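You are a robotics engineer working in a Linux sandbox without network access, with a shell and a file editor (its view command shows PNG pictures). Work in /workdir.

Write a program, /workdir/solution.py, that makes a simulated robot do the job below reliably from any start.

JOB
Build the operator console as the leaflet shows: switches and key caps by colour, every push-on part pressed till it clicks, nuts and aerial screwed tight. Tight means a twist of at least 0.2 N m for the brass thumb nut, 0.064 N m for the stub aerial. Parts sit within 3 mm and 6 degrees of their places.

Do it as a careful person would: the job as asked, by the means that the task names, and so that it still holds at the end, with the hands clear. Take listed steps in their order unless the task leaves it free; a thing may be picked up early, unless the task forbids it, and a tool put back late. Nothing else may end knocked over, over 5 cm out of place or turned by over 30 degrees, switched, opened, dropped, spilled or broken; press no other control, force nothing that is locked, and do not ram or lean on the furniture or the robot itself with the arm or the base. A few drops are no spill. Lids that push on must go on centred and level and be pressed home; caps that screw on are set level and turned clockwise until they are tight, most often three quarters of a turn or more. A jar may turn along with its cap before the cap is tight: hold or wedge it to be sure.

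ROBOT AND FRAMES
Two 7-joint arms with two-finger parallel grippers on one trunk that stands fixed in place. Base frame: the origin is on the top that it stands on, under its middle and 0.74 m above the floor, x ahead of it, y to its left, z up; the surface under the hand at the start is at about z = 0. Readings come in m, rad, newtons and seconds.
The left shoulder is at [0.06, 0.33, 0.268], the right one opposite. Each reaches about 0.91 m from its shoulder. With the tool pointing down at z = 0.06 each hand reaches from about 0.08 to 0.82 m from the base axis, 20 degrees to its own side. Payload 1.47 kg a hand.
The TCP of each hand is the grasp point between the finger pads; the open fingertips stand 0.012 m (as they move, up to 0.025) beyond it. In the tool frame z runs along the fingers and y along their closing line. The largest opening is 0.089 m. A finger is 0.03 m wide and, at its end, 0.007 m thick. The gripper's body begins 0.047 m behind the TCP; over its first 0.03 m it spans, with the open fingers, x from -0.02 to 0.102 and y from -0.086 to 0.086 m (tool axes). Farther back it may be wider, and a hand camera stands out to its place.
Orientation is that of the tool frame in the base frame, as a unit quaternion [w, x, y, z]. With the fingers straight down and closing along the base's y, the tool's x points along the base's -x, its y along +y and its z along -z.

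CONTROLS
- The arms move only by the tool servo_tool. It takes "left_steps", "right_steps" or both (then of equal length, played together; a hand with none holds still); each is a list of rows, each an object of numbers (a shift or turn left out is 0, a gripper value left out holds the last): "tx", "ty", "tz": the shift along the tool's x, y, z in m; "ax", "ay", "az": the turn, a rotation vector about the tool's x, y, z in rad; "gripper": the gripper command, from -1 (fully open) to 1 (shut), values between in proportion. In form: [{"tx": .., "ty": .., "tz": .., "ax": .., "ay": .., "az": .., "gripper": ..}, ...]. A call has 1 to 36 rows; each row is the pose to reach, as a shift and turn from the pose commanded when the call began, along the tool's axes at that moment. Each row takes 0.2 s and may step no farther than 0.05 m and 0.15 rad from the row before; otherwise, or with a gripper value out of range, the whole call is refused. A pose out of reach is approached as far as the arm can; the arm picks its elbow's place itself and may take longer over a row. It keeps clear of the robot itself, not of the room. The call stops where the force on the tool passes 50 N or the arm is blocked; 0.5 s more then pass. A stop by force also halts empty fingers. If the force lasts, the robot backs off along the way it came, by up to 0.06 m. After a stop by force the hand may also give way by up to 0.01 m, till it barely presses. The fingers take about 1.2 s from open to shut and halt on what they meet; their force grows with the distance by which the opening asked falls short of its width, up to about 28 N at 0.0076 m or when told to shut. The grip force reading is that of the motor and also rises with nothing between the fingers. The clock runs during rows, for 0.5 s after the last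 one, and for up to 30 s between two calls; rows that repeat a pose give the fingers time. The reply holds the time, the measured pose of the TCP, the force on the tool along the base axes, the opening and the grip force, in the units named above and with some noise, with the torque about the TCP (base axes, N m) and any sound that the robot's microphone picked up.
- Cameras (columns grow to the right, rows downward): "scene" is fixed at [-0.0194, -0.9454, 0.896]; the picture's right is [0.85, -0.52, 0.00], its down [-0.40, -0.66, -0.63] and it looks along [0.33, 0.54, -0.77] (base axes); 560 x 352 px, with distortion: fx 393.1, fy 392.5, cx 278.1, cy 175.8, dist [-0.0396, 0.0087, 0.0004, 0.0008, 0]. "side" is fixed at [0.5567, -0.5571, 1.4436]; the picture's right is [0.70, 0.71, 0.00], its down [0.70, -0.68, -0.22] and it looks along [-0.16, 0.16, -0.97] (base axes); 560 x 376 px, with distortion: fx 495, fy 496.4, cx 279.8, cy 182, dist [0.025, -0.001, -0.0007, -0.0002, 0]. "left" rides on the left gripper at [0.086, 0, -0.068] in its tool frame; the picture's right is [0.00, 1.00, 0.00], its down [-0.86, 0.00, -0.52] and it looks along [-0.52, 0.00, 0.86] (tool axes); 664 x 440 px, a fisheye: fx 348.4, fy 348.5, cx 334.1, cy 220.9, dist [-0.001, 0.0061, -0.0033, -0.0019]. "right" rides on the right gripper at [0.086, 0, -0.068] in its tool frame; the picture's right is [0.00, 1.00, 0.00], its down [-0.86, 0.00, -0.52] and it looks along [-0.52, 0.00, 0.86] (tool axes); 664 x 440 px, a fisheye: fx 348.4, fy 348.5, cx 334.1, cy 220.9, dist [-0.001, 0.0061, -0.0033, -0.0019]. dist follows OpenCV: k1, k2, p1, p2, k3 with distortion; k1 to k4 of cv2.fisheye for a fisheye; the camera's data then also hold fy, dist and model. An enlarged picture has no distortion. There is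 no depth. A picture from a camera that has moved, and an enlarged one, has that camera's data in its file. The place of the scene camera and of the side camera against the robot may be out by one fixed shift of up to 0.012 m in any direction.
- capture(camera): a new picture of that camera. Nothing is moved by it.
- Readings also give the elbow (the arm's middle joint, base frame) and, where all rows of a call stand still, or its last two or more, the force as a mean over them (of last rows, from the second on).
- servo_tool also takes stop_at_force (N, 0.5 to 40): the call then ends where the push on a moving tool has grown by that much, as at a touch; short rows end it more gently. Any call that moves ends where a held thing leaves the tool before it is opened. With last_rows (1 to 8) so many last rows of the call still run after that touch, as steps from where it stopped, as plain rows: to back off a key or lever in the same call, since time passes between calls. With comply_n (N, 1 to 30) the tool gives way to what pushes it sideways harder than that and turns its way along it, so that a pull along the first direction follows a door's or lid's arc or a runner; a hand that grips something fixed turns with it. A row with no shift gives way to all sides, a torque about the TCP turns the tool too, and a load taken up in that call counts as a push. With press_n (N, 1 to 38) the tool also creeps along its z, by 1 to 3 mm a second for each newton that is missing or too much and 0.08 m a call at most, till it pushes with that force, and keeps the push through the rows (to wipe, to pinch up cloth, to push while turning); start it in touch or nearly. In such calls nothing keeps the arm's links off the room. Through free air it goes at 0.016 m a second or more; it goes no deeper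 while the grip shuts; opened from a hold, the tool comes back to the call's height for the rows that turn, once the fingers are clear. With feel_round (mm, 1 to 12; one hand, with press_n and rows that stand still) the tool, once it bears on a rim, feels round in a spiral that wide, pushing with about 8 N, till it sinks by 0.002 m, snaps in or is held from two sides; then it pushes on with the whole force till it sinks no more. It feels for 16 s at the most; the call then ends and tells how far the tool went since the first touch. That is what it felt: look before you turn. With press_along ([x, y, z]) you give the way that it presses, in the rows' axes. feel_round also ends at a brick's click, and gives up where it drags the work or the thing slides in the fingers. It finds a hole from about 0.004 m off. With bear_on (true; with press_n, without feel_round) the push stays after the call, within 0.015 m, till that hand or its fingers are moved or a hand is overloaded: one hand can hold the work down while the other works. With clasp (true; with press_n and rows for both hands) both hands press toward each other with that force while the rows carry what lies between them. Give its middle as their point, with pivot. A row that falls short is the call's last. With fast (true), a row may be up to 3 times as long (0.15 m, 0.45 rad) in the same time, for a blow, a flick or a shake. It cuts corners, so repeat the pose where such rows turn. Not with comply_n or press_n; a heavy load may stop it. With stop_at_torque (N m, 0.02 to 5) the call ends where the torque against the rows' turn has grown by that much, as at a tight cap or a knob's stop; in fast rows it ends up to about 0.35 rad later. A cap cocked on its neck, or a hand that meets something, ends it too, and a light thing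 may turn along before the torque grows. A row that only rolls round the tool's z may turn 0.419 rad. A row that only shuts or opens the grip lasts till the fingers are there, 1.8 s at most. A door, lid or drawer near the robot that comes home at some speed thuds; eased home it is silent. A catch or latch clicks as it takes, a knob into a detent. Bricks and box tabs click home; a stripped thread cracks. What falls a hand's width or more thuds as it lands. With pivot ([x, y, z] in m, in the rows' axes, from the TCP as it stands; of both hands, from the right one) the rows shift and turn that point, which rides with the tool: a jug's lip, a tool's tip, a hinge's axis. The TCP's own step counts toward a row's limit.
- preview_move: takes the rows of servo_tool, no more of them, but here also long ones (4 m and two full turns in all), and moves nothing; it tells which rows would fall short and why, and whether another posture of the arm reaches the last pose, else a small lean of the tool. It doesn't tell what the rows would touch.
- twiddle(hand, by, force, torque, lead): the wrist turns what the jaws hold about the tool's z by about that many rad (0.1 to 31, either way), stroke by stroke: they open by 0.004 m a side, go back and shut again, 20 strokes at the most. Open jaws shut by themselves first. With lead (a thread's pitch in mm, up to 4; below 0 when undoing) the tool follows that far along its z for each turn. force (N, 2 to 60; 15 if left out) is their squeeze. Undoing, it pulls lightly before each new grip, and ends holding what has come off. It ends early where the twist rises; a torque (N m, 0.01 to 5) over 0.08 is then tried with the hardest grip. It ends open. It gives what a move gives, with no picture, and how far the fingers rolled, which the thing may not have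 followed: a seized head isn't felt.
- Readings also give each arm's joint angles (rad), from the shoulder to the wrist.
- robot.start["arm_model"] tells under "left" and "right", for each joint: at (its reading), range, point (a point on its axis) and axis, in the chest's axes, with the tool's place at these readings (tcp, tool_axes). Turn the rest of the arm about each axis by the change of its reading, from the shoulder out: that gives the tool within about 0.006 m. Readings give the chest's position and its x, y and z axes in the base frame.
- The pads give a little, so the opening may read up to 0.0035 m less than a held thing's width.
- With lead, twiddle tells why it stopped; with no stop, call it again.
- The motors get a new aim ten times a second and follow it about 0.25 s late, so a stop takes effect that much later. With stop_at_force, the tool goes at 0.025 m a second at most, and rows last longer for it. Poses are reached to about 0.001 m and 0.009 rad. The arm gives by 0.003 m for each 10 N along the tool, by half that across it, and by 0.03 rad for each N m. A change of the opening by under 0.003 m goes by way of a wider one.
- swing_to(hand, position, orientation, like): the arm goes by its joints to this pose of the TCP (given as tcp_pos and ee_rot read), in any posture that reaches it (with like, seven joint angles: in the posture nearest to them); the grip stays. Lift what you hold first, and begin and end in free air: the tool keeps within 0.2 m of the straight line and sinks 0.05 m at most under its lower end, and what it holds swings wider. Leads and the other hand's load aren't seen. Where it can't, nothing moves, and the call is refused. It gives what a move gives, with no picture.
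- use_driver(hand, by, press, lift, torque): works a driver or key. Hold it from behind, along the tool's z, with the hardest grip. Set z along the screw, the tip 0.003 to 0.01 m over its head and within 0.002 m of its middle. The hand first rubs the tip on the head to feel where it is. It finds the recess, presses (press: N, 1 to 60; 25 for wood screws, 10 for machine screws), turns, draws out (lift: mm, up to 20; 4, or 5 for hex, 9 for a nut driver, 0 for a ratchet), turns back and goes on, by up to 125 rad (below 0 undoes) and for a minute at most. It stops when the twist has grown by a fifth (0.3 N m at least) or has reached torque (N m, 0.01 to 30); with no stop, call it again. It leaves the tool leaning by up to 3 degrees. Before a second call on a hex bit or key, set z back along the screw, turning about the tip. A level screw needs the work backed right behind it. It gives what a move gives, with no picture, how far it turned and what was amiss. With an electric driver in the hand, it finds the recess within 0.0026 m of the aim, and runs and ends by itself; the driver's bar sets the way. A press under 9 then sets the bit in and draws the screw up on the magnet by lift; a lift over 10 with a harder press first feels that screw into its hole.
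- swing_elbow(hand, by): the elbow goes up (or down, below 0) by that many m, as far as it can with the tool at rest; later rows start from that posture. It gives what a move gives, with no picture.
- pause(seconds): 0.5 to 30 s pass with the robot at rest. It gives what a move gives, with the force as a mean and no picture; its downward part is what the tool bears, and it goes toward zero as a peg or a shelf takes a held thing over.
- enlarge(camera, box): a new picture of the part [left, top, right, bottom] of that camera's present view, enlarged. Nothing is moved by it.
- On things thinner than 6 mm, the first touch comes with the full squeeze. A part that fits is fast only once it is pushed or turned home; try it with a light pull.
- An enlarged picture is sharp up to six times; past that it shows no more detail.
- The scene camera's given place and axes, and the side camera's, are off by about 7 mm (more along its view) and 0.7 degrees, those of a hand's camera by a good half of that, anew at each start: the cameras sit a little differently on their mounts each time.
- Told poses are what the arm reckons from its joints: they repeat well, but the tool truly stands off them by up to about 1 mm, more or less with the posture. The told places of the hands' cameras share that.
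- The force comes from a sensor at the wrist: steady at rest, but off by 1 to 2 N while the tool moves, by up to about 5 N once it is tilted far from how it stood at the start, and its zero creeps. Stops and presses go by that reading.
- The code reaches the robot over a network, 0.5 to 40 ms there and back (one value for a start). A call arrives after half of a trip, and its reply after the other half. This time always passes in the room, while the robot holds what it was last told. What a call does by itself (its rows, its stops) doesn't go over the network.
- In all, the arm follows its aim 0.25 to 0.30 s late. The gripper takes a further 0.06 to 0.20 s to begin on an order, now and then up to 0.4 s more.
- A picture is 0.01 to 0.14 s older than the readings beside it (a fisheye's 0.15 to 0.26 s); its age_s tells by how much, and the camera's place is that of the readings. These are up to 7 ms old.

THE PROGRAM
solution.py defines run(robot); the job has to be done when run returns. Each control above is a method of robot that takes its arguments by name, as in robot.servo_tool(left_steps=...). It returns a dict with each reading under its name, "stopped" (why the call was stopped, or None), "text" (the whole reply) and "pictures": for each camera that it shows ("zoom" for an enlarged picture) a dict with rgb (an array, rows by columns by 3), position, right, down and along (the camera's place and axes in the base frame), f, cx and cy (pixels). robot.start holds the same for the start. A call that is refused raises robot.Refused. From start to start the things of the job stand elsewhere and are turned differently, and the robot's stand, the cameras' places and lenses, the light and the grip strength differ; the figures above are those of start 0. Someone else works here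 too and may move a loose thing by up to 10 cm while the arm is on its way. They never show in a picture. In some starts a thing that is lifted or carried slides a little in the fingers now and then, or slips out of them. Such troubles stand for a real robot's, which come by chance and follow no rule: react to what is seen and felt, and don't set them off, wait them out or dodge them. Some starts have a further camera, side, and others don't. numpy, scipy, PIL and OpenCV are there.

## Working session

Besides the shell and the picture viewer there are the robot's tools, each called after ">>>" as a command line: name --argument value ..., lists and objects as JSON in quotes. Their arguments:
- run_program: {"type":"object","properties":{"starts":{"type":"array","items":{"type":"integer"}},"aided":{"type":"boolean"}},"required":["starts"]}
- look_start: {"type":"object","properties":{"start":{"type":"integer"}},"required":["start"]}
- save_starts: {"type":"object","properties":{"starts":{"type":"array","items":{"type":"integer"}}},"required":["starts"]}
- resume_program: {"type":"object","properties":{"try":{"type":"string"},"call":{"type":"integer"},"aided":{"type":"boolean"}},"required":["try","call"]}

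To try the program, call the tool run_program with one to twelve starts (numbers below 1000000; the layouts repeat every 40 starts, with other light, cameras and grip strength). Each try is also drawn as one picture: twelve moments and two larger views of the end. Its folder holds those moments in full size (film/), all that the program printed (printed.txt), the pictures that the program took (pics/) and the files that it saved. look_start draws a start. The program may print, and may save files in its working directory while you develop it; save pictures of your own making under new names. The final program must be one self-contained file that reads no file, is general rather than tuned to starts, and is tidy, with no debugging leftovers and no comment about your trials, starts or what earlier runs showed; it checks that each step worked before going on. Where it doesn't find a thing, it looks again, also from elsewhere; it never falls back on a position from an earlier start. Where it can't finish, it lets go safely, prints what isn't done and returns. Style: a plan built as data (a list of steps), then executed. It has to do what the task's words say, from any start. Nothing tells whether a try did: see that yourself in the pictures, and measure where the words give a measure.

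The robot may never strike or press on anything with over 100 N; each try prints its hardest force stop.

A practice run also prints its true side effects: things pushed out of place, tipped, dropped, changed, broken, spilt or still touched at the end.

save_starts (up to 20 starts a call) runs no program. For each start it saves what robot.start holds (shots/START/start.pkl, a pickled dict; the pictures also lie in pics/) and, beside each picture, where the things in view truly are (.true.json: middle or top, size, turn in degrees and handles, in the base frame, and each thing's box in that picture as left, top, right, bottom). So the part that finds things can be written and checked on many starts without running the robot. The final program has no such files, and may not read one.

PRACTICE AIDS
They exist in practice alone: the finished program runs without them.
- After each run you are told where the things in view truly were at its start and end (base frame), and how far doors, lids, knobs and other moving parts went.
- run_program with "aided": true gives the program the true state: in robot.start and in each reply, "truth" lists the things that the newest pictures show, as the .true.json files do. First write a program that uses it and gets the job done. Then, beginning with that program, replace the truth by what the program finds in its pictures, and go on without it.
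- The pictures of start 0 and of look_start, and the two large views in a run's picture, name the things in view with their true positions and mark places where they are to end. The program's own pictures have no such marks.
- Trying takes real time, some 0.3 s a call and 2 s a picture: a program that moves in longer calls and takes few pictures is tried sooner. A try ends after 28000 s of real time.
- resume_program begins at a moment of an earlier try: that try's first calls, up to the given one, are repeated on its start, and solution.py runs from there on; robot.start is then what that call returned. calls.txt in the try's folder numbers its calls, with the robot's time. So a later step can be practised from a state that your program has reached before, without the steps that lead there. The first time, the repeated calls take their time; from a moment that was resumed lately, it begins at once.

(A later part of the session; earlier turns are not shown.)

```bash
cd /workdir; cat src/d_bench.py; cat src/z_debug.py; cat src/z_exp.py
```

```text
# ------------------------------------------------------------------------------ the bench

ROBOT_FEET = [Solid('white', (0, 330), 112, (60, y)) for y in (-330, 330)] + [
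    Solid('white', (0, 20), 132, (60, y)) for y in (-330, 330)] + [Solid('black', (0, 600), 110)]
WALL = [Solid('white', (0, 900), (3000, 200), (0, 555))]       # in the shell's frame
SURE_ENOUGH = 0.3       # the least score with which a sighting counts as a part


class Bench:
    """What is known to stand where."""

    def __init__(self):
        self.shell = None
        self.fitted = [Thing('shell', np.eye(4))]       # the console, in the shell's frame
        self.things = []        # loose parts, and whatever else must not be touched

    @property
    def deck(self):
        """The uppermost large part of the console."""
        return [part for part in self.fitted if part.kind.large][-1]

    def named(self, part):
        """The sightings of a loose part, the likeliest first; amid clutter they are less likely."""
        def likelihood(thing):
            amid = any(other.name == 'clutter' for other in self.near(thing.middle, 0.13))
            return thing.score - 0.2 * (amid and thing.score < 0.65)

        return sorted((thing for thing in self.things if thing.part == part), key=likelihood, reverse=True)

    def near(self, point, radius):
        """The small things within the radius of the point."""
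        return [thing for thing in self.things
                if not thing.kind.large and norm(thing.middle[:2] - point[:2]) < radius]

    def forget(self, things):
        self.things = [thing for thing in self.things if thing not in things]

    def console(self, without=None):
        return [(part.kind.solids, self.shell.place @ part.place)
                for part in self.fitted if part is not without]

    def screens(self):
        """The large things, which can hide small ones."""
        scene = [(ROBOT_FEET, np.eye(4))] + [thing.body for thing in self.things if thing.kind.large]
        return scene + [body for body, part in zip(self.console(), self.fitted) if part.kind.large]

    def scene(self, without=None):
        scene = [(ROBOT_FEET, np.eye(4))] + [thing.body for thing in self.things if thing is not without]
        return scene + ([(WALL, self.shell.place), *self.console()] if self.shell else [])

    def clearances(self, centres, radii, without=None):
        """For each set of spheres, the least gap between them and everything on the bench."""
        radii = np.broadcast_to(radii, centres.shape[:2])
        # The spheres of the arm, which are the large ones, keep well off the bench itself too.
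        gaps = np.where(radii > 0.04, np.minimum(centres[..., 2] - radii - 0.02, 0.03), 0.03)
        for solids, place in self.scene(without):
            local = apply(inv(place), centres)
            for solid in solids:
                near = local[..., 2] - radii < solid.top + 0.03
                if near.any():
                    gaps[near] = np.minimum(gaps[near], solid.distance(local[near]) - radii[near])
        return gaps.min(1)

    def floor_at(self, point):
        """The spot of the console or bench on which something dropped over the point would land."""
        depth, _ = cast(self.console(), np.r_[point[:2], 1], np.array([[0, 0, -1.0]]))
        return np.r_[point[:2], max(1 - depth[0], 0)]

    def find_large(self, name, views, near=None, height=0.0, spread=ON_BENCH):
        """Searches a mosaic of the views for a large thing; None if it is not there."""
        points, seen = mosaic(views, (0.38, -0.17), 0.8, 0.004, height + 0.005)
        points, seen = points[100:-100] - [0, 0, 0.005], seen[100:-100]
        yaws, allowed = np.arange(0, 2 * np.pi, 0.1) if KINDS[name].turns else [0], 1
        if near is not None:
            allowed = norm(points - near, axis=-1) < 0.16
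        elif self.shell:
            allowed = norm(points - self.shell.middle, axis=-1) < 0.72
        # Glare can make the board lighter than the bench, so it is sought by its hue.
        found = guesses(name, points, seen, yaws, allowed, (name != 'board', 1, 1))
        for thing in found:
            nearest = min(views, key=lambda view: norm(view.eye - thing.middle))
            thing.place, agreed = align([nearest], [thing.body], spread, 0.012, 0.005)
            thing.score *= 0.4 if name == 'ball' else agreed
        best = max(found, key=lambda thing: thing.score)
        return best if best.score > 0.2 else None

    def note_large(self, views):
        for name in ('ball', 'board', 'plate'):
            if thing := self.find_large(name, views):
                self.forget(self.named(name))
                self.things.append(thing)

    def note_fallen(self, view, name):
        """Notes a large part if the view shows it, be it flat on the bench or askew on something."""
        flat = self.find_large(name, [view])
        found = [flat, *(self.find_large(name, [view], None, height, ASKEW) for height in (0.01, 0.035))]
        trace('fallen', *[_d(t) + str(step_of(t.place)[2:5].round(3)) for t in found if t], view=view, bodies=[t.body for t in found if t])
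        if best := max(filter(None, found), key=lambda thing: thing.score + 0.15 * (thing is flat), default=None):
            best.stray = best is not flat
            self.things.append(best)

    def note_leaflet(self, views):
        """Finds the leaflet, which stands behind the shell in the arms' way."""
        leaflet = Thing('leaflet', self.shell.place @ pose(0.02, 0.3))
        views = sorted(views, key=lambda view: norm(view.eye - leaflet.middle))[:4]
        leaflet.place = leaflet_pose(views, leaflet.place)
        leaflet.place, leaflet.score = align(views, [leaflet.body], ON_BENCH, 0.004, 0.005)
        self.forget(self.named('leaflet'))
        self.things.append(leaflet)
        return leaflet

    def note(self, thing):
        """Takes a sighting in, unless a surer one claims the same spot."""
        rivals = [other for other in self.near(thing.middle, 0.03) if 'clutter' in (thing.name, other.name)
                  or norm(other.middle - thing.middle) < 0.018]
        if all(other.score < thing.score for other in rivals):
            self.forget(rivals)
            self.things.append(thing)

    def scan(self, view, middle, half):
        """Notes the small things that the view shows on the bench."""
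        spots = striking_spots(view, middle, half)
        spots = spots[view.sees(spots, self.screens(), 15)]
        for solids, place in self.screens():
            spots = spots[self.apart(solids, place, spots)]
        for spot in spots[norm(spots - self.shell.middle, axis=1) < 0.72]:
            thing = recognise(view, spot * [1, 1, 0], self.screens())
            if thing.score < SURE_ENOUGH:
                colour = view.colours(view.pixels(spot[None, None]))[0, 0]
                if norm(features(colour)[1:]) < 0.45 and colour.mean() < 1.45:
                    continue
                thing = Thing('clutter', pose(*spot[:2]), 0)
            self.note(thing)

    def comb(self, view, part, middle, half):
        """Notes a stray part if the view shows it, any way up, on the bench or on the console."""
        scene = [view.fingers, *self.console(),
                 *(thing.body for thing in self.things if thing.kind.large or thing.score > 0.45)]
        tiles = [self.floor_at(tile) for tile in grid(middle, half, 0.05).reshape(-1, 3)]
        found = [resemblance(view, tile, name, 0.03) for tile in tiles for name in attitudes(part)]
        sightings = []
        for thing in sorted(found, key=lambda thing: -thing.score)[:25]:
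            thing = resemblance(view, self.floor_at(thing.middle), thing.name)
            if view.sees(thing.middle[None], border=15)[0]:
                thing.place, agreed = align([view], [thing.body], ON_BENCH, 0.003, 0.0015, self.screens())
                thing.score = agreed * novelty(view, thing, scene)
                sightings.append(thing)
        trace('comb', *map(_d, sorted(sightings, key=lambda thing: -thing.score)[:6]), view=view, bodies=[t.body for t in sorted(sightings, key=lambda thing: -thing.score)[:1]])
        best = max(sightings, key=lambda thing: thing.score, default=None)
        if best and best.score > 0.2:
            best.stray = True
            self.note(best)

    def review(self, view, middle, half):
        """Lets a close view overrule what was known of the small things that it shows."""
        known = self.near(middle, half)
        spots = np.array([thing.middle + [0, 0, 0.01] for thing in known]).reshape(-1, 3)
        for thing, shown in zip(known, view.sees(spots, self.screens(), 60)):
            if shown:
                self.forget([thing])
                if thing.name != 'clutter' and (again := self.confirm(view, thing)):
                    self.things.append(again)
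        self.scan(view, middle, half)

    def confirm(self, view, thing):
        """The small part as the view shows it near its known place; None if it is not there."""
        names = attitudes(thing.part) if thing.stray else [thing.name]
        seen = recognise(view, thing.middle, self.screens(), names)
        if seen.score < 0.5 and not thing.stray:
            seen = recognise(view, thing.middle, self.screens())
        seen.stray = thing.stray
        return seen if seen.part == thing.part and seen.score > SURE_ENOUGH / 2 else None

    @staticmethod
    def apart(solids, place, spots):
        """Which of the spots are not over or right beside the solids' footprint."""
        local = apply(inv(place), spots) * [1, 1, 0]
        return np.all([solid.distance(local + [0, 0, solid.low[2]]) > 0.008 for solid in solids], 0)




# ---- debug
import pickle, time as _time, traceback as _tb, os as _os
_LOG = open('log.txt', 'w', buffering=1); _T0 = _time.time(); _STATE = {}; _VIEWS = []
_os.makedirs('v', exist_ok=True)
def _fmt(a):
    if isinstance(a, np.ndarray) and a.shape == (6,): return f'{(a[:3]*1000).round(1).tolist()}mm {(a[3:]*1000).round().astype(int).tolist()}mrad'
    if isinstance(a, np.ndarray): return str(a.round(3).tolist())
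    if isinstance(a, float): return f'{a:.4g}' if abs(a) < .1 else f'{a:.2f}'
    return str(a)
def trace(*a, view=None, bodies=()):
    if view is not None:
        view.rec.setdefault('bodies', []).append([(s, p.copy()) for s, p in bodies]); view.rec['tag'] += ' ' + str(a[0]); view.rec['mount'] = view.lens.mount.copy()
    if a[0]: print(f"[{_STATE.get('t', 0):.0f}/{_time.time()-_T0:.0f}]", *map(_fmt, a), *([f"v{view.rec['i']}"] if view is not None else []), file=_LOG)
def extra(hand): return [l for l in hand.reading['text'].split('\n') if l and not l.startswith(('left_', 'right_', 'chest', 'time_s', 'strokes')) and 'joints allow' not in l and 'changed by as much' not in l]
def say(tag, hand, stance):
    trace(tag, round((hand.tool[2, 3] - stance[2]) / MM, 1), ((hand.tool[:2, 3] - stance[:2]) / MM).round(1), 'F', hand.read('ft_force').round(0).astype(int), *([extra(hand)] if extra(hand) else []))
def _world():
    b = _STATE['b'].bench
    return b.shell and (b.shell.place.copy(), [(t.name, t.place.copy(), t.score, t.stray) for t in b.things], [(t.name, t.place) for t in b.fitted])
_look = Hand.look
def _look2(self, point, radius):
    v = _look(self, point, radius); p = _STATE['zoom']; i = len(_VIEWS); cv2.imwrite(f'v/{i}.png', p['rgb'][:, :, ::-1])
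    v.rec = dict(i=i, f=p['f'], cx=p['cx'], cy=p['cy'], tool=v.tool, w=self.opening, world=_world(), hand=self.name, mount=self.lens.mount.copy(), grey=self.lens.grey, tag='', t=_STATE.get('t'), point=np.array(point), load=self.load and (self.load.name, self.load.place.copy()), q=self.read('joint angles'))
    _VIEWS.append(v.rec); return v
Hand.look = _look2
def _wrap(cls, name, after):
    f = getattr(cls, name)
    def g(self, *a, **k):
        try: r = f(self, *a, **k)
        except Mishap as e: raise
        after(self, r, *a, **k); return r
    setattr(cls, name, g)
_d = lambda t: f'{t.name}({t.middle[0]:.3f},{t.middle[1]:.3f},{f"z{t.middle[2]*1000:.0f}," if abs(t.middle[2]) > .001 else ""}{np.degrees(yaw_of(t.place)):.0f};{t.score:.2f})'
_wrap(Builder, 'calibrate', lambda s, r, h, *a: trace('mount', h.name, step_of(inv(Lens.NOMINAL) @ h.lens.mount), _d(s.bench.shell), s.bench.shell.middle))
_wrap(Builder, 'survey', lambda s, r: trace('survey', *map(_d, [t for t in s.bench.things if t.name != 'clutter'])))
_wrap(Builder, 'measure', lambda s, r, h, t: trace('measured', _d(r), 'moved', ((r.middle - t.middle)[:2] * 1000).round(1), f'v{len(_VIEWS)-1}'))
_wrap(Builder, 'pick', lambda s, r, *a: trace('picked', *((r.name, 'w', r.opening, 'gf', float(r.read('grasp_force')), r.stance.round(2), 'q', r.read('joint angles').round(1).tolist()) if r else ('NONE',))))
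_wrap(Hand, 'swing', lambda s, r, *a: _STATE['b'].bench.shell and trace('swung', s.name))
_wrap(Builder, 'go', lambda s, r, h, g, **k: r or trace('no way', h.name, g))
_wrap(Builder, 'set_down', lambda s, r, h, *a: trace('set down', _d(s.bench.things[-1])))
_wrap(Builder, 'observe', lambda s, r, p, *a, **k: s.bench.shell and trace('observe', np.array(p[:2]), r and f"v{r.rec['i']}"))
class _Spy:
    def __init__(s, r): s._r = r; s.start = r.start; s.Refused = r.Refused
    def __getattr__(s, n):
        def f(**k):
            try: r = getattr(s._r, n)(**k)
            except s.Refused as e: trace('REFUSED', n, str(e)[:200]); raise
            _STATE['t'] = r.get('time_s', _STATE.get('t', 0)); _STATE['n'] = _STATE.get('n', 0) + 1
            if n == 'swing_elbow': _STATE['elbows'] = _STATE.get('elbows', 0) + 1; trace('elbow', k['hand'], np.round(_STATE['q'][k['hand']][1:3], 1), np.round(r[k['hand'] + '_joint angles'][1:3], 1), ((np.array(r[k['hand'] + '_tcp_pos']) - _STATE['p'][k['hand']]) * 1000).round(1), r['stopped'] or '')
            if 'left_tcp_pos' in r: _STATE['q'] = {h: r[h + '_joint angles'] for h in ('left', 'right')}; _STATE['p'] = {h: np.array(r[h + '_tcp_pos']) for h in ('left', 'right')}
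            if n == 'enlarge': _STATE['zoom'] = r['pictures']['zoom']
            if n == 'preview_move' and 'short' in r['text']: trace('preview', r['text'][:200])
            odd = [l for l in r['text'].split('\n') if l.startswith('heard') and 'snap' not in l]
            if odd or (r['stopped'] and 'stop_at_force' not in k and 'feel_round' not in k and n != 'twiddle') or (r['stopped'] and 'left' in r['stopped'].replace('left hand','').replace('left tool','')): trace('!!', n, r['stopped'], odd)
            return r
        return f
_init = Builder.__init__
def _init2(self, robot): _STATE['b'] = self; _init(self, robot)
Builder.__init__ = _init2
_co = Builder.carry_out
def _co2(self, step):
    _STATE['step'] = step
    _STATE.setdefault('snaps', []).append(pickle.dumps(dict(call=_STATE['n'], step=next(i for i, s in enumerate(PLAN) if s is step), shell=self.bench.shell.place, things=[(t.name, t.place, t.score, t.stray) for t in self.bench.things], fitted=[(t.name, t.place) for t in self.bench.fitted], lens=[(h.lens.mount, h.lens.grey) for h in self.hands])))
    trace('=====', step.part, 'call', _STATE['n']); return _co(self, step)
Builder.carry_out = _co2
_run = run
def run(robot):
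    try: _run(_Spy(robot))
    except Exception: print(_tb.format_exc()[-900:]); trace(_tb.format_exc())
    finally:
        for r in _VIEWS: r['bodies'] = [[([s.__dict__ for s in so], p) for so, p in b] for b in r.get('bodies', [])]
        pickle.dump(dict(views=_VIEWS, snaps=_STATE.get('snaps'), grey={h.name: h.lens.grey for h in _STATE['b'].hands}), open('log.pkl', 'wb')); trace('end')


def _which(robot):
    table = {0: (0.4616, -0.0343, 0.2186), 3: (0.5196, 0.0174, 0.3022), 4: (0.3909, -0.0304, 0.2755), 12: (0.3903, -0.0326, 0.3055), 13: (0.3905, -0.0332, 0.3239), 15: (0.4621, -0.0249, 0.2744)}
    return min(table, key=lambda k: norm(np.subtract(table[k], robot.start['left_tcp_pos'])))

def _tip_back(B, thing):
    """tips it one quarter further from upright"""
    nxt = f'lying {thing.part}' if thing.name == thing.part else f'upturned {thing.part}'
    def choices(t):
        k = copy(t.kind); k.tipped = nxt; k.tips = k.size[2] / 2 - 0.003
        if t.name == t.part:
            k.tips = min(k.tips, 0.009) if 'switch' in t.name or t.name in ('encoder', 'joystick') else k.tips
            k.widths = np.array([k.widths[0]] * 2)
        old = KINDS[t.name]; KINDS[t.name] = k; place = t.place
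        try:
            out = []
            for h in B.hands:
                if t.name != t.part: t.place = place @ pose(0, 0, 0, np.pi)
                out += list(B.tipping_grasps(h, t)); t.place = place
        finally: KINDS[t.name] = old
        for g in out:
            if t.name == t.part: g.load.place = g.load.place @ pose(0, 0, 0, np.pi)
        return sorted(out, key=lambda g: g.cost)
    hand = B.pick(thing, choices)
    if not hand:
        hand = B.pick(B.find(thing.part), B.any_grasps); B.set_down(hand)
        hand = B.pick(B.bench.things[-1], choices)
    B.set_down(hand)
    return B.bench.things[-1]

def _study(B, t):
    v = B.observe(t.middle, 0.2); B.bench.forget([t])
    found = []
    for n in attitudes(t.part):
        s = resemblance(v, t.middle, n, 0.05); s = recognise(v, s.middle, B.bench.screens(), [n]); found.append(s)
    best = max(found, key=lambda s: s.score); best.stray = True
    trace('study', t.name, '->', *map(_d, found), view=v, bodies=[best.body]); B.bench.things.append(best)
    v = B.observe(t.middle[:2] + B.random.normal(0, .06, 2), 0.36); trace('far', _d(best), view=v)
    return best

def _tips(B, parts):
    for part in parts:
        try:
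            t = _study(B, _tip_back(B, B.find(part)))
            if t.name.startswith('lying') and KINDS[part].size[2] < 0.025: t = _study(B, _tip_back(B, t))
            step = next(s for s in PLAN if s.part == part)
            for _ in range(3):
                if not t.kind.tipped: break
                hand = B.pick(t, lambda x: B.onward_grasps(x, step)) or B.pick(t, B.any_grasps)
                B.set_down(hand); t = _study(B, B.bench.things[-1])
            trace('RESULT', part, t.name)
        except Exception as e:
            trace('EXC', part, _tb.format_exc()[-400:])
            for h in B.hands:
                if h.load: B.set_down(h)

def _drops(B, first, parts):
    for name in first: B.carry_out(next(s for s in PLAN if s.part == name))
    spots = [(-80, -30), (75, -35), (-20, -5), (30, -45), (-35, -50), (95, 10), (35, 10), (-90, 20), (0, 55)]
    for part, spot in zip(parts, spots):
        try:
            hand = B.pick(B.find(part), B.any_grasps); at = apply(B.bench.shell.place, np.r_[spot, 0] * MM)
            for turn in (1, -1, 2, -2, 0):
                st = np.r_[at[:2], B.bench.floor_at(at)[2] + 0.075, hand.bearing(at) + np.pi + turn, B.random.choice([0, 0.5, 0.9])]
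                st[:2] -= apply(tool_at(st) @ hand.load.place, [0, 0, 0.01])[:2] - at[:2]
                if B.gaps(hand, st, load=hand.load)[0] > 0.004 and B.go(hand, st): break
            hand.let_go(0.02); trace('dropped', part, at, 'pitch', float(st[4]))
            for d in (0.36, 0.22):
                v = B.observe(at[:2] + B.random.normal(0, .03, 2), d); trace('drop', part, view=v)
        except Exception as e: trace('EXC', part, _tb.format_exc()[-400:])

def _run(robot):
    k = _which(robot); B = Builder(robot); B.survey()
    if k == 0: _tips(B, ['motor', 'red cap', 'aerial', 'joystick'])
    if k == 3: _tips(B, ['nut', 'blue switch', 'knob', 'encoder'])
    if k == 12: _tips(B, ['battery', 'grip', 'yellow cap', 'green switch'])
    if k == 4: _drops(B, [], ['motor', 'battery', 'motor', 'aerial', 'grip', 'nut', 'green cap'])
    if k == 13: _drops(B, ['board'], ['encoder', 'joystick', 'green switch', 'red switch', 'yellow switch', 'blue switch', 'green cap'])
    if k == 15: _drops(B, ['plate'], ['nut', 'yellow cap', 'knob', 'grip', 'aerial', 'blue cap', 'nut'])
    B.withdraw()
```

```bash
cd /workdir; sed -n 1,330p src/e_job.py
```

```text
# ------------------------------------------------------------------------------ the plan

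@dataclass
class Step:
    part: str
    onto: str               # the part of the console that guides it to its seat
    seat: tuple             # of the part's foot, in the shell's frame
    entry: float            # height of the foot at which the part first meets the console
    fixing: str             # 'click', 'lay' or 'screw'
    yaw: float = 0.0
    torque: float = 0.0     # N m at which a screwed part is tight
    turns: float = 0.0      # about how often it goes round till then
    lead: float = 0.0

    @property
    def place(self):
        return pose(*np.multiply(self.seat, MM), self.yaw)

    @property
    def travel(self):
        return (self.entry - self.seat[2]) * MM


PLAN = [
    *(Step('motor', 'shell', (x, 47, 8.6), 13.9, 'click') for x in (-68, 68)),
    Step('battery', 'shell', (0, 47, 8.6), 12.8, 'lay', yaw=QUARTER),
    Step('board', 'shell', (0, -26, 10.3), 21, 'lay'),
    Step('encoder', 'board', (68, -2, 13.3), 16.9, 'click'),
    Step('joystick', 'board', (-72, -22, 13.3), 16.9, 'click'),
    *(Step(f'{colour} switch', 'board', (x, -44, 13.3), 16.9, 'click') for colour, x in KEYS.items()),
    Step('plate', 'shell', (0, 0, 30.8), 49, 'lay'),
    *(Step('nut', 'shell', (x, 30, 33.8), 42.7, 'screw', torque=0.2, turns=6, lead=1.25)
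      for x in (-112, 112)),
    *(Step(f'{colour} cap', f'{colour} switch', (x, -44, 37.7), 44.1, 'click') for colour, x in KEYS.items()),
    Step('knob', 'encoder', (68, -2, 37.3), 46.2, 'click'),
    Step('grip', 'joystick', (-72, -22, 39), 49, 'click'),
    Step('aerial', 'shell', (60, 94, 22), 28.3, 'screw', torque=0.064, turns=3, lead=1.1),
]

SURVEY = [(0.23, -0.15), (0.52, -0.15), (0.52, -0.45), (0.50, -0.75), (0.23, -0.75), (0.25, -0.45),
          (0.23, 0.15), (0.52, 0.15), (0.52, 0.45), (0.25, 0.45)]
ROOMY = 0.012           # a gap that is ample
NARROW = 0.002          # the least gap that the fingers go into
CARRY_HEIGHT = 0.065    # of a carried part's foot
HOVER_HEIGHT = 0.08     # of the empty fingertips
JAW_PLAY = 0.012        # how much wider than a part the jaws open to take it
TIPPING_PITCH = 1.08    # at which a toppled part is put down
ATTEMPTS = 10           # for each step


@dataclass
class Grasp:
    hand: Hand
    stance: np.ndarray
    load: Thing             # the part as it is to be put down, with its pose in the tool frame
    width: float
    cost: float             # of taking the part so
    seating: float = 0.0    # the cost of bringing it to its seat


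# ------------------------------------------------------------------------------ the work

class Builder:
    def __init__(self, robot):
        self.robot, self.bench = robot, Bench()
        self.hands = [Hand(robot, 'right'), Hand(robot, 'left')]
        self.random = np.random.default_rng(0)
        self.failed_grasps = []

    # ---- getting about

    def gaps(self, hand, stances, opening=None, load=None, without=None):
        return self.bench.clearances(*hand.spheres(stances, opening or hand.opening, load), without)

    def routes(self, hand, goal):
        """Clear ways to the goal, the shortest first: straight, or through one or two other stances."""
        start = hand.stance
        ends = self.gaps(hand, [start, goal], load=hand.load).min()
        least = min(ROOMY, ends - 0.2 * abs(ends))

        def detour(share):
            via = start + share * (goal - start)
            via[:3] += self.random.normal(0, [0.1, 0.1, 0.04]) * self.random.uniform(0.3, 1.5)
            via[2] = max(via[2], min(start[2], goal[2]))
            via[3] = self.random.choice([start[3], goal[3], hand.bearing(via) + self.random.uniform(0.6, 5.7)])
            return via

        def length(stances):
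            return norm(np.diff(hand.between([start, start, *stances]), axis=0) * [1, 1, 1, 0.1, 0.1], axis=1).sum()

        def candidates():
            yield [goal]
            for shares in ([0.5], [0.15, 0.85]):
                yield from sorted(([*map(detour, shares), goal] for _ in range(250)), key=length)

        for stances in candidates():
            path = hand.between([start, *stances], 0.015, 0.08)
            if hand.reach_to_spare(path) > min(0, hand.reach_to_spare(start)) - 0.002:
                if all(self.gaps(hand, path[first::4], load=hand.load).min() > least
                       for first in range(min(4, len(path)))):
                    yield stances

    def rise(self, hand):
        """Lifts the hand, or the part in it, above the things on the bench."""
        lowest = hand.aim[2, 3] - fingertip_reach(hand.opening) - HOVER_HEIGHT
        if hand.load:
            lowest = (hand.aim @ hand.load.place)[2, 3] - CARRY_HEIGHT
        if lowest < -0.003:
            hand.move(raised(hand.stance, -lowest), shift=0.02)

    def travel(self, hand, goal, then=()):
        """Moves to the goal if it, and the stances that are to follow, can be reached."""
        self.rise(hand)
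        for stances in islice(self.routes(hand, goal), 3):
            if hand.can_follow([*stances, *then]):
                hand.move(*stances)
                hand.lift_elbow()
                return True
        return False

    def park(self, hand):
        if not self.travel(hand, hand.rest):
            hand.follow([raised(hand.stance, hand.rest[2] - hand.stance[2])])
        if hand.contorted or not hand.resting:
            hand.swing(hand.rest)

    def go(self, hand, goal, then=()):
        """Travels to the goal, with the other hand out of the way and both arms in their usual posture."""
        for each in sorted(self.hands, key=lambda each: each is hand):
            if each.contorted or not (each is hand or each.resting):
                self.park(each)
        return self.travel(hand, goal, then)

    # ---- looking

    def observe(self, point, distance):
        """A view of the point and what lies around it, from as straight above as can be."""
        point, options = np.r_[point[:2], 0.0], []
        for hand in self.hands:
            for turn in np.arange(-2.4, 2.5, 0.6):
                for pitch in (0.75, 0.55, 0.36, 0.18, 0):
                    stance = vantage(point, distance, hand.bearing(point) + np.pi + turn, pitch)
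                    cost = abs(pitch - LOOK_ANGLE) + 0.1 * abs(turn) + norm(point[:2] - hand.shoulder)
                    if hand.reach_to_spare(stance) > 0.02:
                        options.append((cost, hand, stance))
        options = [option for option in sorted(options, key=lambda option: option[0])
                   if self.gaps(option[1], option[2], WIDEST)[0] > 2 * ROOMY]
        for _, hand, stance in options[:6]:
            if self.go(hand, stance):
                if hand.opening < WIDEST - 0.005:
                    hand.set_jaws(WIDEST)
                return hand.look(point, 0.52 * distance)
        return None

    def survey(self):
        """Finds the shell and all that lies around it, and calibrates the cameras on the way."""
        bench = self.bench
        for hand in self.hands:
            hand.move(raised(hand.stance, max(0.35 - hand.stance[2], 0)))
            hand.swing(hand.rest)
        views = [view for spot in SURVEY if (view := self.observe(spot, 0.42))]
        for hand in self.hands:
            near = [view.image[::8, ::8] for view in views if view.lens is hand.lens][:2]
            hand.lens.grey = np.percentile(near, 45, axis=(0, 1, 2))
        bench.shell = bench.find_large('shell', views)
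        if bench.shell is None:
            raise Impasse('the shell was not found')
        for aside in (0.15, -0.15, 0):
            if bench.note_leaflet(views).score > 0.25:
                break
            views += filter(None, [self.observe(apply(bench.shell.place, [aside, 0.2, 0]), 0.42)])
        else:
            raise Impasse('the leaflet was not found')
        bench.note_large(views)
        for hand in self.hands[::-1]:
            self.calibrate(hand, views)
        bench.note_large(views)
        leaflet = bench.note_leaflet(views)
        views += filter(None, [self.observe(apply(leaflet.place, [x, 0, 0]), 0.36) for x in (0.3, -0.3)])
        for view in views:
            bench.scan(view, view.eye, 0.36)

    def calibrate(self, hand, views):
        """Finds how the camera truly sits on the hand, by viewing one large thing from all round."""
        subject = self.bench.shell
        if norm(subject.middle[:2] - hand.shoulder) > 0.62:
            subject = min([subject, *self.bench.named('plate'), *self.bench.named('board')],
                          key=lambda thing: abs(norm(thing.middle[:2] - hand.shoulder) - 0.4))
        views = [view for view in views if view.lens is hand.lens and view.sees(subject.middle[None], border=30)[0]]
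        for turn, pitch, distance in ((-2.3, 0, 0.2), (-1.1, 0.4, 0.33), (0, 0, 0.18), (1.1, 0.4, 0.2), (2.3, 0, 0.28)):
            stance = vantage(subject.middle, distance, hand.bearing(subject.middle) + np.pi + turn, pitch)
            if hand.reach_to_spare(stance) > 0 and self.gaps(hand, stance)[0] > 2 * ROOMY and self.go(hand, stance):
                views.append(hand.look(subject.middle, 0.15))
        if len(views) > 1:
            for reach in (0.02, 0.004):
                subject.place, _ = align(views, [subject.body], ON_BENCH, reach, 0.004,
                                         mount_spread=[0.005] * 3 + [0.008] * 3)

    def seek(self, part, spots):
        """Looks at one spot after another till one more such part turns up."""
        bench, known = self.bench, len(self.bench.named(part))
        for spot in spots + self.random.normal(0, 0.015, np.shape(spots)):
            if view := self.observe(spot, 0.36):
                if KINDS[part].large:
                    bench.note_fallen(view, part)
                else:
                    bench.comb(view, part, spot, 0.15)
                    bench.scan(view, view.eye, 0.36)
            if len(bench.named(part)) > known:
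                return True
        return False

    def find(self, part):
        """The likeliest such loose part; it is sought anew all over the bench if none is known."""
        spots = sorted(SURVEY, key=lambda spot: norm(spot - self.bench.shell.middle[:2]))
        if not self.bench.named(part) and not self.seek(part, np.vstack([spots, np.add(spots, (0.08, 0.15))])):
            raise Impasse(f'the {part} was not found')
        return self.bench.named(part)[0]

    def find_again(self, thing):
        """Seeks a thing around the place where it went missing."""
        bench = self.bench
        if thing is not bench.shell:
            around = 0.13 * np.array([(0, 0), (-1, 1), (1, -1), (-1, -1), (1, 1)])
            self.seek(thing.part, thing.middle[:2] + around)
        elif view := self.observe(thing.middle, 0.42):
            if found := bench.find_large(bench.deck.name, [view], thing.middle, bench.deck.middle[2]):
                bench.shell.place = found.place @ inv(bench.deck.place)

    def measure(self, hand, thing):
        """Looks closely at the thing and its neighbours, and returns it as it stands now."""
        bench = self.bench
        view = hand.look(thing.middle, 0.16 if thing.kind.large else 0.075)
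        if thing.kind.large:
            bench.forget([thing])
            place, agreed = align([view], [thing.body], ASKEW if thing.stray else ON_BENCH, 0.008, 0.003, bench.screens())
            if agreed > 0.55:
                bench.things.append(Thing(thing.name, place, agreed, thing.stray))
        else:
            bench.review(view, thing.middle, 0.085)
        for other in bench.named(thing.part):
            if norm(other.middle - thing.middle) < 0.025:
                return other
        raise Loss(thing)

    def locate(self, view, step, screens=()):
        """Corrects the console's pose, and the view's camera, by what is seen round the step's seat."""
        bench = self.bench
        deck, guide = bench.deck, next(part for part in bench.fitted if part.name == step.onto)
        view.lens = copy(view.lens)
        place, agreed = align([view], [(deck.kind.solids, bench.shell.place @ deck.place)],
                              [0.004, 0.004, 1e-5, 1e-5, 1e-5, 0.02], 0.004, 0.002,
                              [*bench.console(deck), *screens], [0.001] * 3 + [0.004] * 3)
        trace('deck', agreed, step_of(inv(bench.shell.place @ step.place) @ place @ inv(deck.place) @ step.place))
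        if agreed < 0.35:
            raise Loss(bench.shell)
        bench.shell.place = place @ inv(deck.place)
        place, agreed = align([view], [(guide.kind.solids, bench.shell.place @ guide.place)],
                              [0.001, 0.001, 1e-5, 1e-5, 1e-5, 0.002], 0.002, 0.002 if guide.kind.large else 0.0007,
                              [*bench.console(guide), *screens])
        trace('guide', agreed, step_of(inv(bench.shell.place @ step.place) @ place @ inv(guide.place) @ step.place), view=view, bodies=bench.console())
        bench.shell.place = place @ inv(guide.place)

    def see_load(self, hand, view, screens):
        """The held part's pose in the tool frame as the view shows it, and how well it agrees."""
        load, kind = hand.load, hand.load.kind
        place, agreed = align([view], [(kind.solids, view.tool @ load.place)],
                              [0.002, 0.002, 1e-5, 1e-5, 1e-5, 0.02], 0.003, 0.003 if kind.large else 0.001, screens)
        free, a2 = align([view], [(kind.solids, view.tool @ load.place)],
                              [0.004, 0.004, 0.004, 0.1, 0.1, 0.05], 0.005, 0.003 if kind.large else 0.001, screens)
        trace('held', agreed, step_of(inv(view.tool @ load.place) @ place)[[0, 1, 5]] * 1000, 'free', a2, step_of(inv(view.tool @ load.place) @ free), view=view, bodies=[(kind.solids, place)])
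        return inv(view.tool) @ place, agreed

    # ---- choosing how to hold a part

    def grasp(self, hand, thing, heading, pitch, aside, width):
        """The grasp that has the part so far aside from the fingers' middle; None if it cannot be had."""
        kind = thing.kind
        corner = (0.0048 if kind.large else 0.0025) + FINGER_HALF * abs(np.sin(pitch)) + aside * np.sin(pitch)
        tips = apply(thing.place, kind.hold) + [0, 0, max(kind.tips, corner)]
        stance = np.r_[tips - apply(tool_at([0, 0, 0, heading, pitch]), [aside, 0, fingertip_reach(width)]),
                       heading, pitch]
        path = np.array([raised(stance, by) for by in (0, 0.012, 0.03, 0.07)])
        spare = hand.reach_to_spare(path)
        if spare < 0 or (gap := self.gaps(hand, path, width + JAW_PLAY, without=thing).min()) < NARROW:
            return None
        cost = 3 * max(0, 1 - gap / ROOMY) + max(0, 1 - spare / 0.04)
        cost += 0.15 * abs(hand.twist(stance)) + self.random.uniform(0, 0.2)
        cost += sum(1 + 2 * (abs(np.sin(other.stance[3] - heading)) < 0.4) for other in self.failed_grasps
                    if other.hand is hand and norm(other.stance[:2] - stance[:2]) < 0.02)
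        place = pose(*thing.middle, yaw_of(thing.place) if kind.turns in (1, 2) else heading)
        return Grasp(hand, stance, Thing(thing.name, inv(tool_at(stance)) @ place, stray=thing.stray), width, cost)

    def grasps(self, hand, thing, pitches):
        """The ways in which the hand can take the thing from where it stands."""
        kind = thing.kind
        count = 2 * len(kind.widths) if kind.turns else 16
        for index in range(count):
            heading = yaw_of(thing.place) * bool(kind.turns) + index * 2 * np.pi / count
            for pitch in pitches:
                # A leaning finger takes the part nearer to its lower corner.
                aside = 0 if kind.large else -0.016 * pitch
                if grasp := self.grasp(hand, thing, heading, pitch, aside, kind.widths[index % len(kind.widths)]):
                    grasp.cost += 2 * abs(pitch)
                    yield grasp

    def seatings(self, hand, step, load, width):
        """The stances, best first, in which the hand can bring a part so held to its seat."""
        options, count = [], load.kind.turns or 12
        for turn in np.arange(count) * 2 * np.pi / count:
            stance = stance_of(self.bench.shell.place @ step.place @ pose(0, 0, 0, turn) @ inv(load.place))
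            path = np.array([raised(stance, by) for by in (0, 0.012, 0.03, 0.06)])
            spare = hand.reach_to_spare(path)
            if spare > 0 and (gap := self.gaps(hand, path, width + 0.006).min()) > 0:
                ease = abs(hand.twist(stance)) * (1 if step.fixing == 'screw' else 0.15)
                options.append((3 * max(0, 1 - gap / 0.006) + max(0, 1 - spare / 0.06) + ease, stance))
        return sorted(options, key=lambda option: option[0])

    def direct_grasps(self, hand, thing, step):
        """The grasps from which the part can go straight to its seat."""
        seatings = None
        for grasp in self.grasps(hand, thing, (0, 0.25, -0.25) if thing.kind.large else (0,)):
            if seatings is None or thing.kind.turns in (1, 2):
                seatings = self.seatings(hand, step, grasp.load, grasp.width)
            if seatings:
                grasp.load.stray, grasp.seating = False, seatings[0][0] + 0.3 * hand.resting
                yield grasp

    def tipping_grasps(self, hand, thing):
        """The grasps of a toppled part from which it can be put down so that it falls a quarter turn on."""
```

```bash
cd /workdir; sed -n 330,640p src/e_job.py
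```

```text
        """The grasps of a toppled part from which it can be put down so that it falls a quarter turn on."""
        kind, count = thing.kind, thing.kind.turns or 16
        ahead = min(0.009, FINGER_HALF + 0.003 - kind.size[0] / 2)
        pitch = -min(0.3, (kind.tips - 0.0025) / (FINGER_HALF + ahead))
        tool = tool_at([0, 0, 0, 0, TIPPING_PITCH])
        corner = apply(tool, [-FINGER_HALF, 0, fingertip_reach(kind.widths[0])])
        for heading in yaw_of(thing.place) + np.arange(count) * 2 * np.pi / count:
            facing = Thing(thing.name, pose(*thing.middle, heading))
            if grasp := self.grasp(hand, thing, heading, pitch, -ahead, kind.widths[0]):
                points = apply(tool @ inv(tool_at(grasp.stance)) @ facing.place, kind.points)
                landing = pose(*points.mean(0)[:2], min(points[:, 2].min(), corner[2] - 0.002))
                grasp.load = Thing(kind.tipped, inv(tool) @ landing, stray=True)
                yield grasp

    def onward_grasps(self, thing, step):
        """The grasps, best first, that bring the part to its seat or, if it is toppled, nearer to upright."""
        if abs(thing.middle[2]) > MM:
            return []
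        options = [grasp for hand in self.hands for grasp in (
            self.tipping_grasps(hand, thing) if thing.kind.tipped else self.direct_grasps(hand, thing, step))]
        return sorted(options, key=lambda grasp: grasp.cost + grasp.seating)

    def any_grasps(self, thing):
        options = [grasp for hand in self.hands for grasp in self.grasps(hand, thing, (0, 0.25, -0.25, 0.5, -0.5))]
        return sorted(options, key=lambda grasp: grasp.cost)

    # ---- handling

    def approach(self, thing, grasps):
        """Goes over the thing for the first of the grasps that can be reached, and returns that one."""
        for grasp in grasps[:6]:
            above = raised(grasp.stance, HOVER_HEIGHT - thing.kind.tips + 0.05 * thing.kind.large)
            self.rise(grasp.hand)
            grasp.hand.set_jaws(grasp.width + JAW_PLAY + 0.02)
            if self.go(grasp.hand, above, then=[grasp.stance]):
                return grasp
        return None

    def pick(self, thing, choices):
        """Takes the thing by the best of the grasps that choices gives for it; returns the hand."""
        for _ in range(3):
            planned = self.approach(thing, choices(thing))
            if planned is None:
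                return None
            hand = planned.hand
            thing = self.measure(hand, thing)
            for grasp in choices(thing):
                alike = grasp.hand is hand and norm(wrap(grasp.stance[3:] - planned.stance[3:])) < 0.2
                if alike and grasp.cost < planned.cost + 1:
                    self.take(thing, grasp)
                    return hand
        return None

    def take(self, thing, grasp):
        hand, load = grasp.hand, grasp.load
        hand.set_jaws(grasp.width + JAW_PLAY)
        hand.settle(raised(grasp.stance, 0.055 - thing.kind.tips))
        if not hand.follow([grasp.stance], 0.01, stop_at_force=7):
            self.failed_grasps.append(grasp)
            raise Mishap(f'the fingers met something beside the {thing.name}')
        hand.set_jaws(0)
        if abs(hand.opening + 0.001 - grasp.width) > 0.0035:
            self.failed_grasps.append(grasp)
            hand.set_jaws(grasp.width + JAW_PLAY)
            raise Mishap(f'the fingers did not close on the {thing.name}')
        self.bench.forget([thing])
        # The jaws centre the part and square it to themselves.
        load.place[[0, 2], 3] = (inv(hand.tool) @ tool_at(grasp.stance) @ load.place)[[0, 2], 3]
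        hand.load, hand.span = load, hand.opening
        if not load.stray:
            view = hand.look(thing.middle + [0, 0, thing.kind.size[2] / 2], 0.16 if thing.kind.large else 0.05)
            load.place, load.score = self.see_load(hand, view, [])
        self.rise(hand)

    def placings(self, hand):
        """Free poses on the bench for the held part, the roomy and handy ones first."""
        load, bench = hand.load, self.bench
        here = hand.aim @ load.place
        taker = min(self.hands, key=lambda other: norm(bench.shell.middle[:2] - other.shoulder))
        spots = [np.array([x, y]) for x in np.arange(0.12, 0.5, 0.03)
                 for y in bench.shell.middle[1] + np.arange(-0.42, 0.43, 0.03)]
        spots.sort(key=lambda spot: norm(spot - here[:2, 3]) + 0.5 * norm(spot - bench.shell.middle[:2])
                   + (not 0.24 < norm(spot - taker.shoulder) < 0.62))
        footprint = load_spheres(load.name, np.eye(4))
        for room in (0.029, 0.018, 0.008):
            for spot in spots:
                for yaw in yaw_of(here) + np.array([0, 1, -1, 2, -2, 3, -3, 4]) * np.pi / 4:
                    thing = Thing(load.name, pose(*spot, 0, yaw), stray=load.stray and not load.kind.large)
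                    stance = stance_of(thing.place @ inv(load.place))
                    path = np.array([raised(stance, by) for by in (0, 0.03, CARRY_HEIGHT)])
                    if hand.reach_to_spare(path) < 0.015:
                        continue
                    if bench.clearances(apply(thing.place, footprint[None, :, :3]), footprint[:, 3])[0] < room:
                        if load.kind.large:
                            continue
                        break
                    if self.gaps(hand, path, hand.span + JAW_PLAY).min() > min(room, ROOMY):
                        yield thing, stance
                        if not load.kind.turns:
                            break

    def set_down(self, hand):
        """Stands the held part on a free spot, if possible one from which it can go to its seat."""
        step = next(step for step in PLAN if step.part == hand.load.part)
        for choosy in (True, False):
            for thing, stance in islice(self.placings(hand), 60):
                if choosy and not any(grasp.cost < 1.5 for grasp in self.onward_grasps(thing, step)):
                    continue
                if self.go(hand, raised(stance, CARRY_HEIGHT), then=[stance]):
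                    if not hand.follow([raised(stance, 0.015)], 0.01, stop_at_force=5):
                        self.bench.things.append(Thing('clutter', thing.place, 0))
                        continue
                    hand.follow([raised(stance, -0.003)], 0.002, stop_at_force=3)
                    hand.let_go(JAW_PLAY)
                    self.bench.things.append(thing)
                    self.rise(hand)
                    return
        raise Impasse(f'there is no room to put the {hand.load.name} down')

    def make_room(self, thing):
        """Moves the nearest other part away from the thing."""
        near = [other for other in self.bench.near(thing.middle, 0.09) if other is not thing and other.kind.tips]
        for other in sorted(near, key=lambda other: norm(other.middle - thing.middle)):
            if hand := self.pick(other, self.any_grasps):
                self.set_down(hand)
                return
        view = self.observe(thing.middle, 0.24)
        if view and not thing.kind.large:
            self.bench.review(view, thing.middle, 0.12)

    def fetch(self, step):
        """Gets the step's part into a hand that can seat it, by way of the bench if need be."""
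        for _ in range(6):
            thing, hand = self.find(step.part), None
            onward = self.onward_grasps(thing, step)
            if onward and (onward[0].cost < 2.5 or all(onward[0].cost < grasp.cost + 1 for grasp in self.any_grasps(thing))):
                if thing.kind.large:
                    # A large part in the hand hides its seat, so that is looked at beforehand.
                    self.inspect_seat(onward[0], step)
                hand = self.pick(thing, lambda thing: self.onward_grasps(thing, step))
                if hand and not hand.load.stray:
                    return hand
            if hand := hand or self.pick(self.find(step.part), self.any_grasps):
                self.set_down(hand)
            else:
                self.make_room(self.find(step.part))
        raise Mishap(f'no good hold on the {step.part} was found')

    # ---- fitting

    def inspect_seat(self, grasp, step):
        hand, stance = grasp.hand, self.seatings(grasp.hand, step, grasp.load, grasp.width)[0][1]
        self.rise(hand)
        hand.set_jaws(WIDEST)
        if self.go(hand, raised(stance, 0.075)):
            self.locate(hand.look(self.bench.shell.middle, 0.16), step)

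    def line_up(self, hand, step):
        """Brings the held part over its seat, looks at both, and returns the stance that seats it."""
        bench, load = self.bench, hand.load
        lift = max(step.travel + 0.016, 0.028)
        for _, stance in self.seatings(hand, step, load, hand.span)[:4]:
            if self.go(hand, raised(stance, max(lift, CARRY_HEIGHT - step.place[2, 3])), then=[stance]):
                break
        else:
            raise Mishap(f'the seat of the {step.part} cannot be reached')
        hand.move(raised(stance, lift))
        seated = inv(bench.shell.place) @ tool_at(stance) @ load.place
        view = hand.look(apply(bench.shell.place, seated[:3, 3]) + [0, 0, lift / 2], 0.16 if load.kind.large else 0.065)
        held, agreed = self.see_load(hand, view, bench.console())
        if norm(held[:3, 3] - load.place[:3, 3]) > 0.0012 or agreed < 0.4 * load.score:
            raise Mishap(f'the {step.part} has slid in the fingers')
        if not load.kind.large:
            self.locate(view, step, [(load.kind.solids, view.tool @ held)])
            held, _ = self.see_load(hand, view, bench.console())
        # The pose of the hold is made up for by shifting and turning only; the pitch stays as it is.
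        return np.r_[stance_of(bench.shell.place @ seated @ inv(held))[:4], stance[4]]

    def lower(self, hand, step, stance):
        """Lowers the held part into its guide, feeling round for it if need be; returns whether it is in."""
        hand.clicked = False
        hand.settle(raised(stance, step.travel + 0.0025))
        say('over', hand, stance)
        hand.follow([raised(stance, -0.003)], 0.0015, stop_at_force=3)
        say('touch', hand, stance)
        if not hand.clicked:
            hand.press(4 if step.fixing == 'screw' else 7)
            say('press', hand, stance)
        allowed = {'click': step.travel / 2 - 0.0005, 'lay': 0.0016, 'screw': step.travel + 0.002}[step.fixing]
        if not hand.clicked and hand.tool[2, 3] - stance[2] > allowed:
            hand.press(9, feel_round=3)
            say('felt', hand, stance)
        return hand.clicked or hand.tool[2, 3] - stance[2] < allowed

    def press_home(self, hand, stance):
        for force in (13, 20, 28):
            if not hand.clicked:
                hand.press(force)
                say(f'press{force}', hand, stance)

    def screw_on(self, hand, step):
        """Turns the part till it is tight; one that binds too early is undone. Returns whether it is on."""
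        load, axis, turned = hand.load, hand.tool[:2, 3], 0.0
        hand.load = None
        for _ in range(5):
            rolled, tight = hand.turn(25, step.lead, 1.5 * step.torque)
            turned += rolled
            say('turn', hand, np.r_[axis, self.bench.shell.middle[2] + step.place[2, 3] + load.place[2, 3]])
            if tight:
                break
            hand.settle(np.r_[axis, hand.stance[2:]])
        if tight and turned > 0.7 * 2 * np.pi * step.turns:
            return True
        for _ in range(3):
            hand.turn(-min(turned + 2 * np.pi, 25), -step.lead, 3 * step.torque)
            say('undo', hand, np.r_[axis, self.bench.shell.middle[2] + step.place[2, 3] + load.place[2, 3]])
            if hand.opening < hand.span + 0.002:
                break
        else:
            hand.set_jaws(0)
        hand.load = load
        return False

    def fit(self, hand, step):
        """Fits the held part, taking aim afresh if it does not go on."""
        for _ in range(3):
            stance = self.line_up(hand, step)
            done = self.lower(hand, step, stance)
            if done and step.fixing == 'click':
                self.press_home(hand, stance)
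            hand.ease_off()
            if step.fixing == 'screw':
                done = done and self.screw_on(hand, step)
            elif done := hand.clicked if step.fixing == 'click' else done:
                hand.let_go(0.006)
            if done:
                return
            hand.move(raised(hand.stance, step.travel + 0.005), shift=0.004, stop_at_force=8)
        raise Mishap(f'the {step.part} did not go on')

    def shows_seated(self, view, step):
        bench, kind = self.bench, KINDS[step.part]
        if not kind.large:
            with suppress(Loss):
                self.locate(view, step, [(kind.solids, bench.shell.place @ step.place)])
        seat = bench.shell.place @ step.place
        spread = [0.002, 0.002, 0.005, 0.02, 0.02, 0.02] if kind.large else [3e-4, 3e-4, 0.005, 1e-3, 1e-3, 0.02]
        place, agreed = align([view], [(kind.solids, seat)], spread, 0.005, 0.003 if kind.large else 0.001, bench.console())
        trace('after', agreed, step_of(inv(seat) @ place), view=view, bodies=[(kind.solids, place)])
        return agreed > 0.4 and norm(place[:3, 3] - seat[:3, 3]) < 0.003

    def check_seat(self, hand, step):
        """Backs away from the fitted part and sees, from two places if need be, that it has stayed."""
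        part = Thing(step.part, self.bench.shell.place @ step.place)
        hand.follow([raised(hand.stance, 0.035)], 0.01)
        if not self.shows_seated(hand.look(part.middle + [0, 0, 0.01], 0.16 if part.kind.large else 0.065), step):
            view = self.observe(part.middle, 0.26)
            if view and not self.shows_seated(view, step):
                raise Loss(part)

    def carry_out(self, step):
        """Does one step of the plan, starting afresh from what is seen whenever it goes amiss."""
        lost = None
        for _ in range(ATTEMPTS):
            try:
                for hand in self.hands:
                    if hand.load:
                        self.set_down(hand)
                if lost:
                    self.find_again(lost)
                    lost = None
                hand = self.fetch(step)
                self.fit(hand, step)
                self.check_seat(hand, step)
                self.bench.fitted.append(Thing(step.part, step.place))
                return
            except Mishap as mishap:
                print(f'{step.part}: {mishap}')
                trace('MISHAP', mishap)
                if isinstance(mishap, Loss):
                    lost = mishap.thing
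        raise Impasse(f'the {step.part} could not be fitted')

    def withdraw(self):
        """Puts down whatever is still held and takes both hands clear."""
        for hand in self.hands:
            try:
                if hand.load:
                    self.set_down(hand)
                self.park(hand)
            except (Mishap, Impasse, self.robot.Refused) as trouble:
                print(f'While withdrawing: {trouble}')


def run(robot):
    builder, undone = Builder(robot), list(PLAN)
    try:
        builder.survey()
        while undone:
            builder.carry_out(undone[0])
            undone.pop(0)
    except (Mishap, Impasse, robot.Refused) as trouble:
        print(f'Stopped: {trouble}. Not fitted: {", ".join(step.part for step in undone)}.')
    else:
        print('The console is built.')
    builder.withdraw()
```

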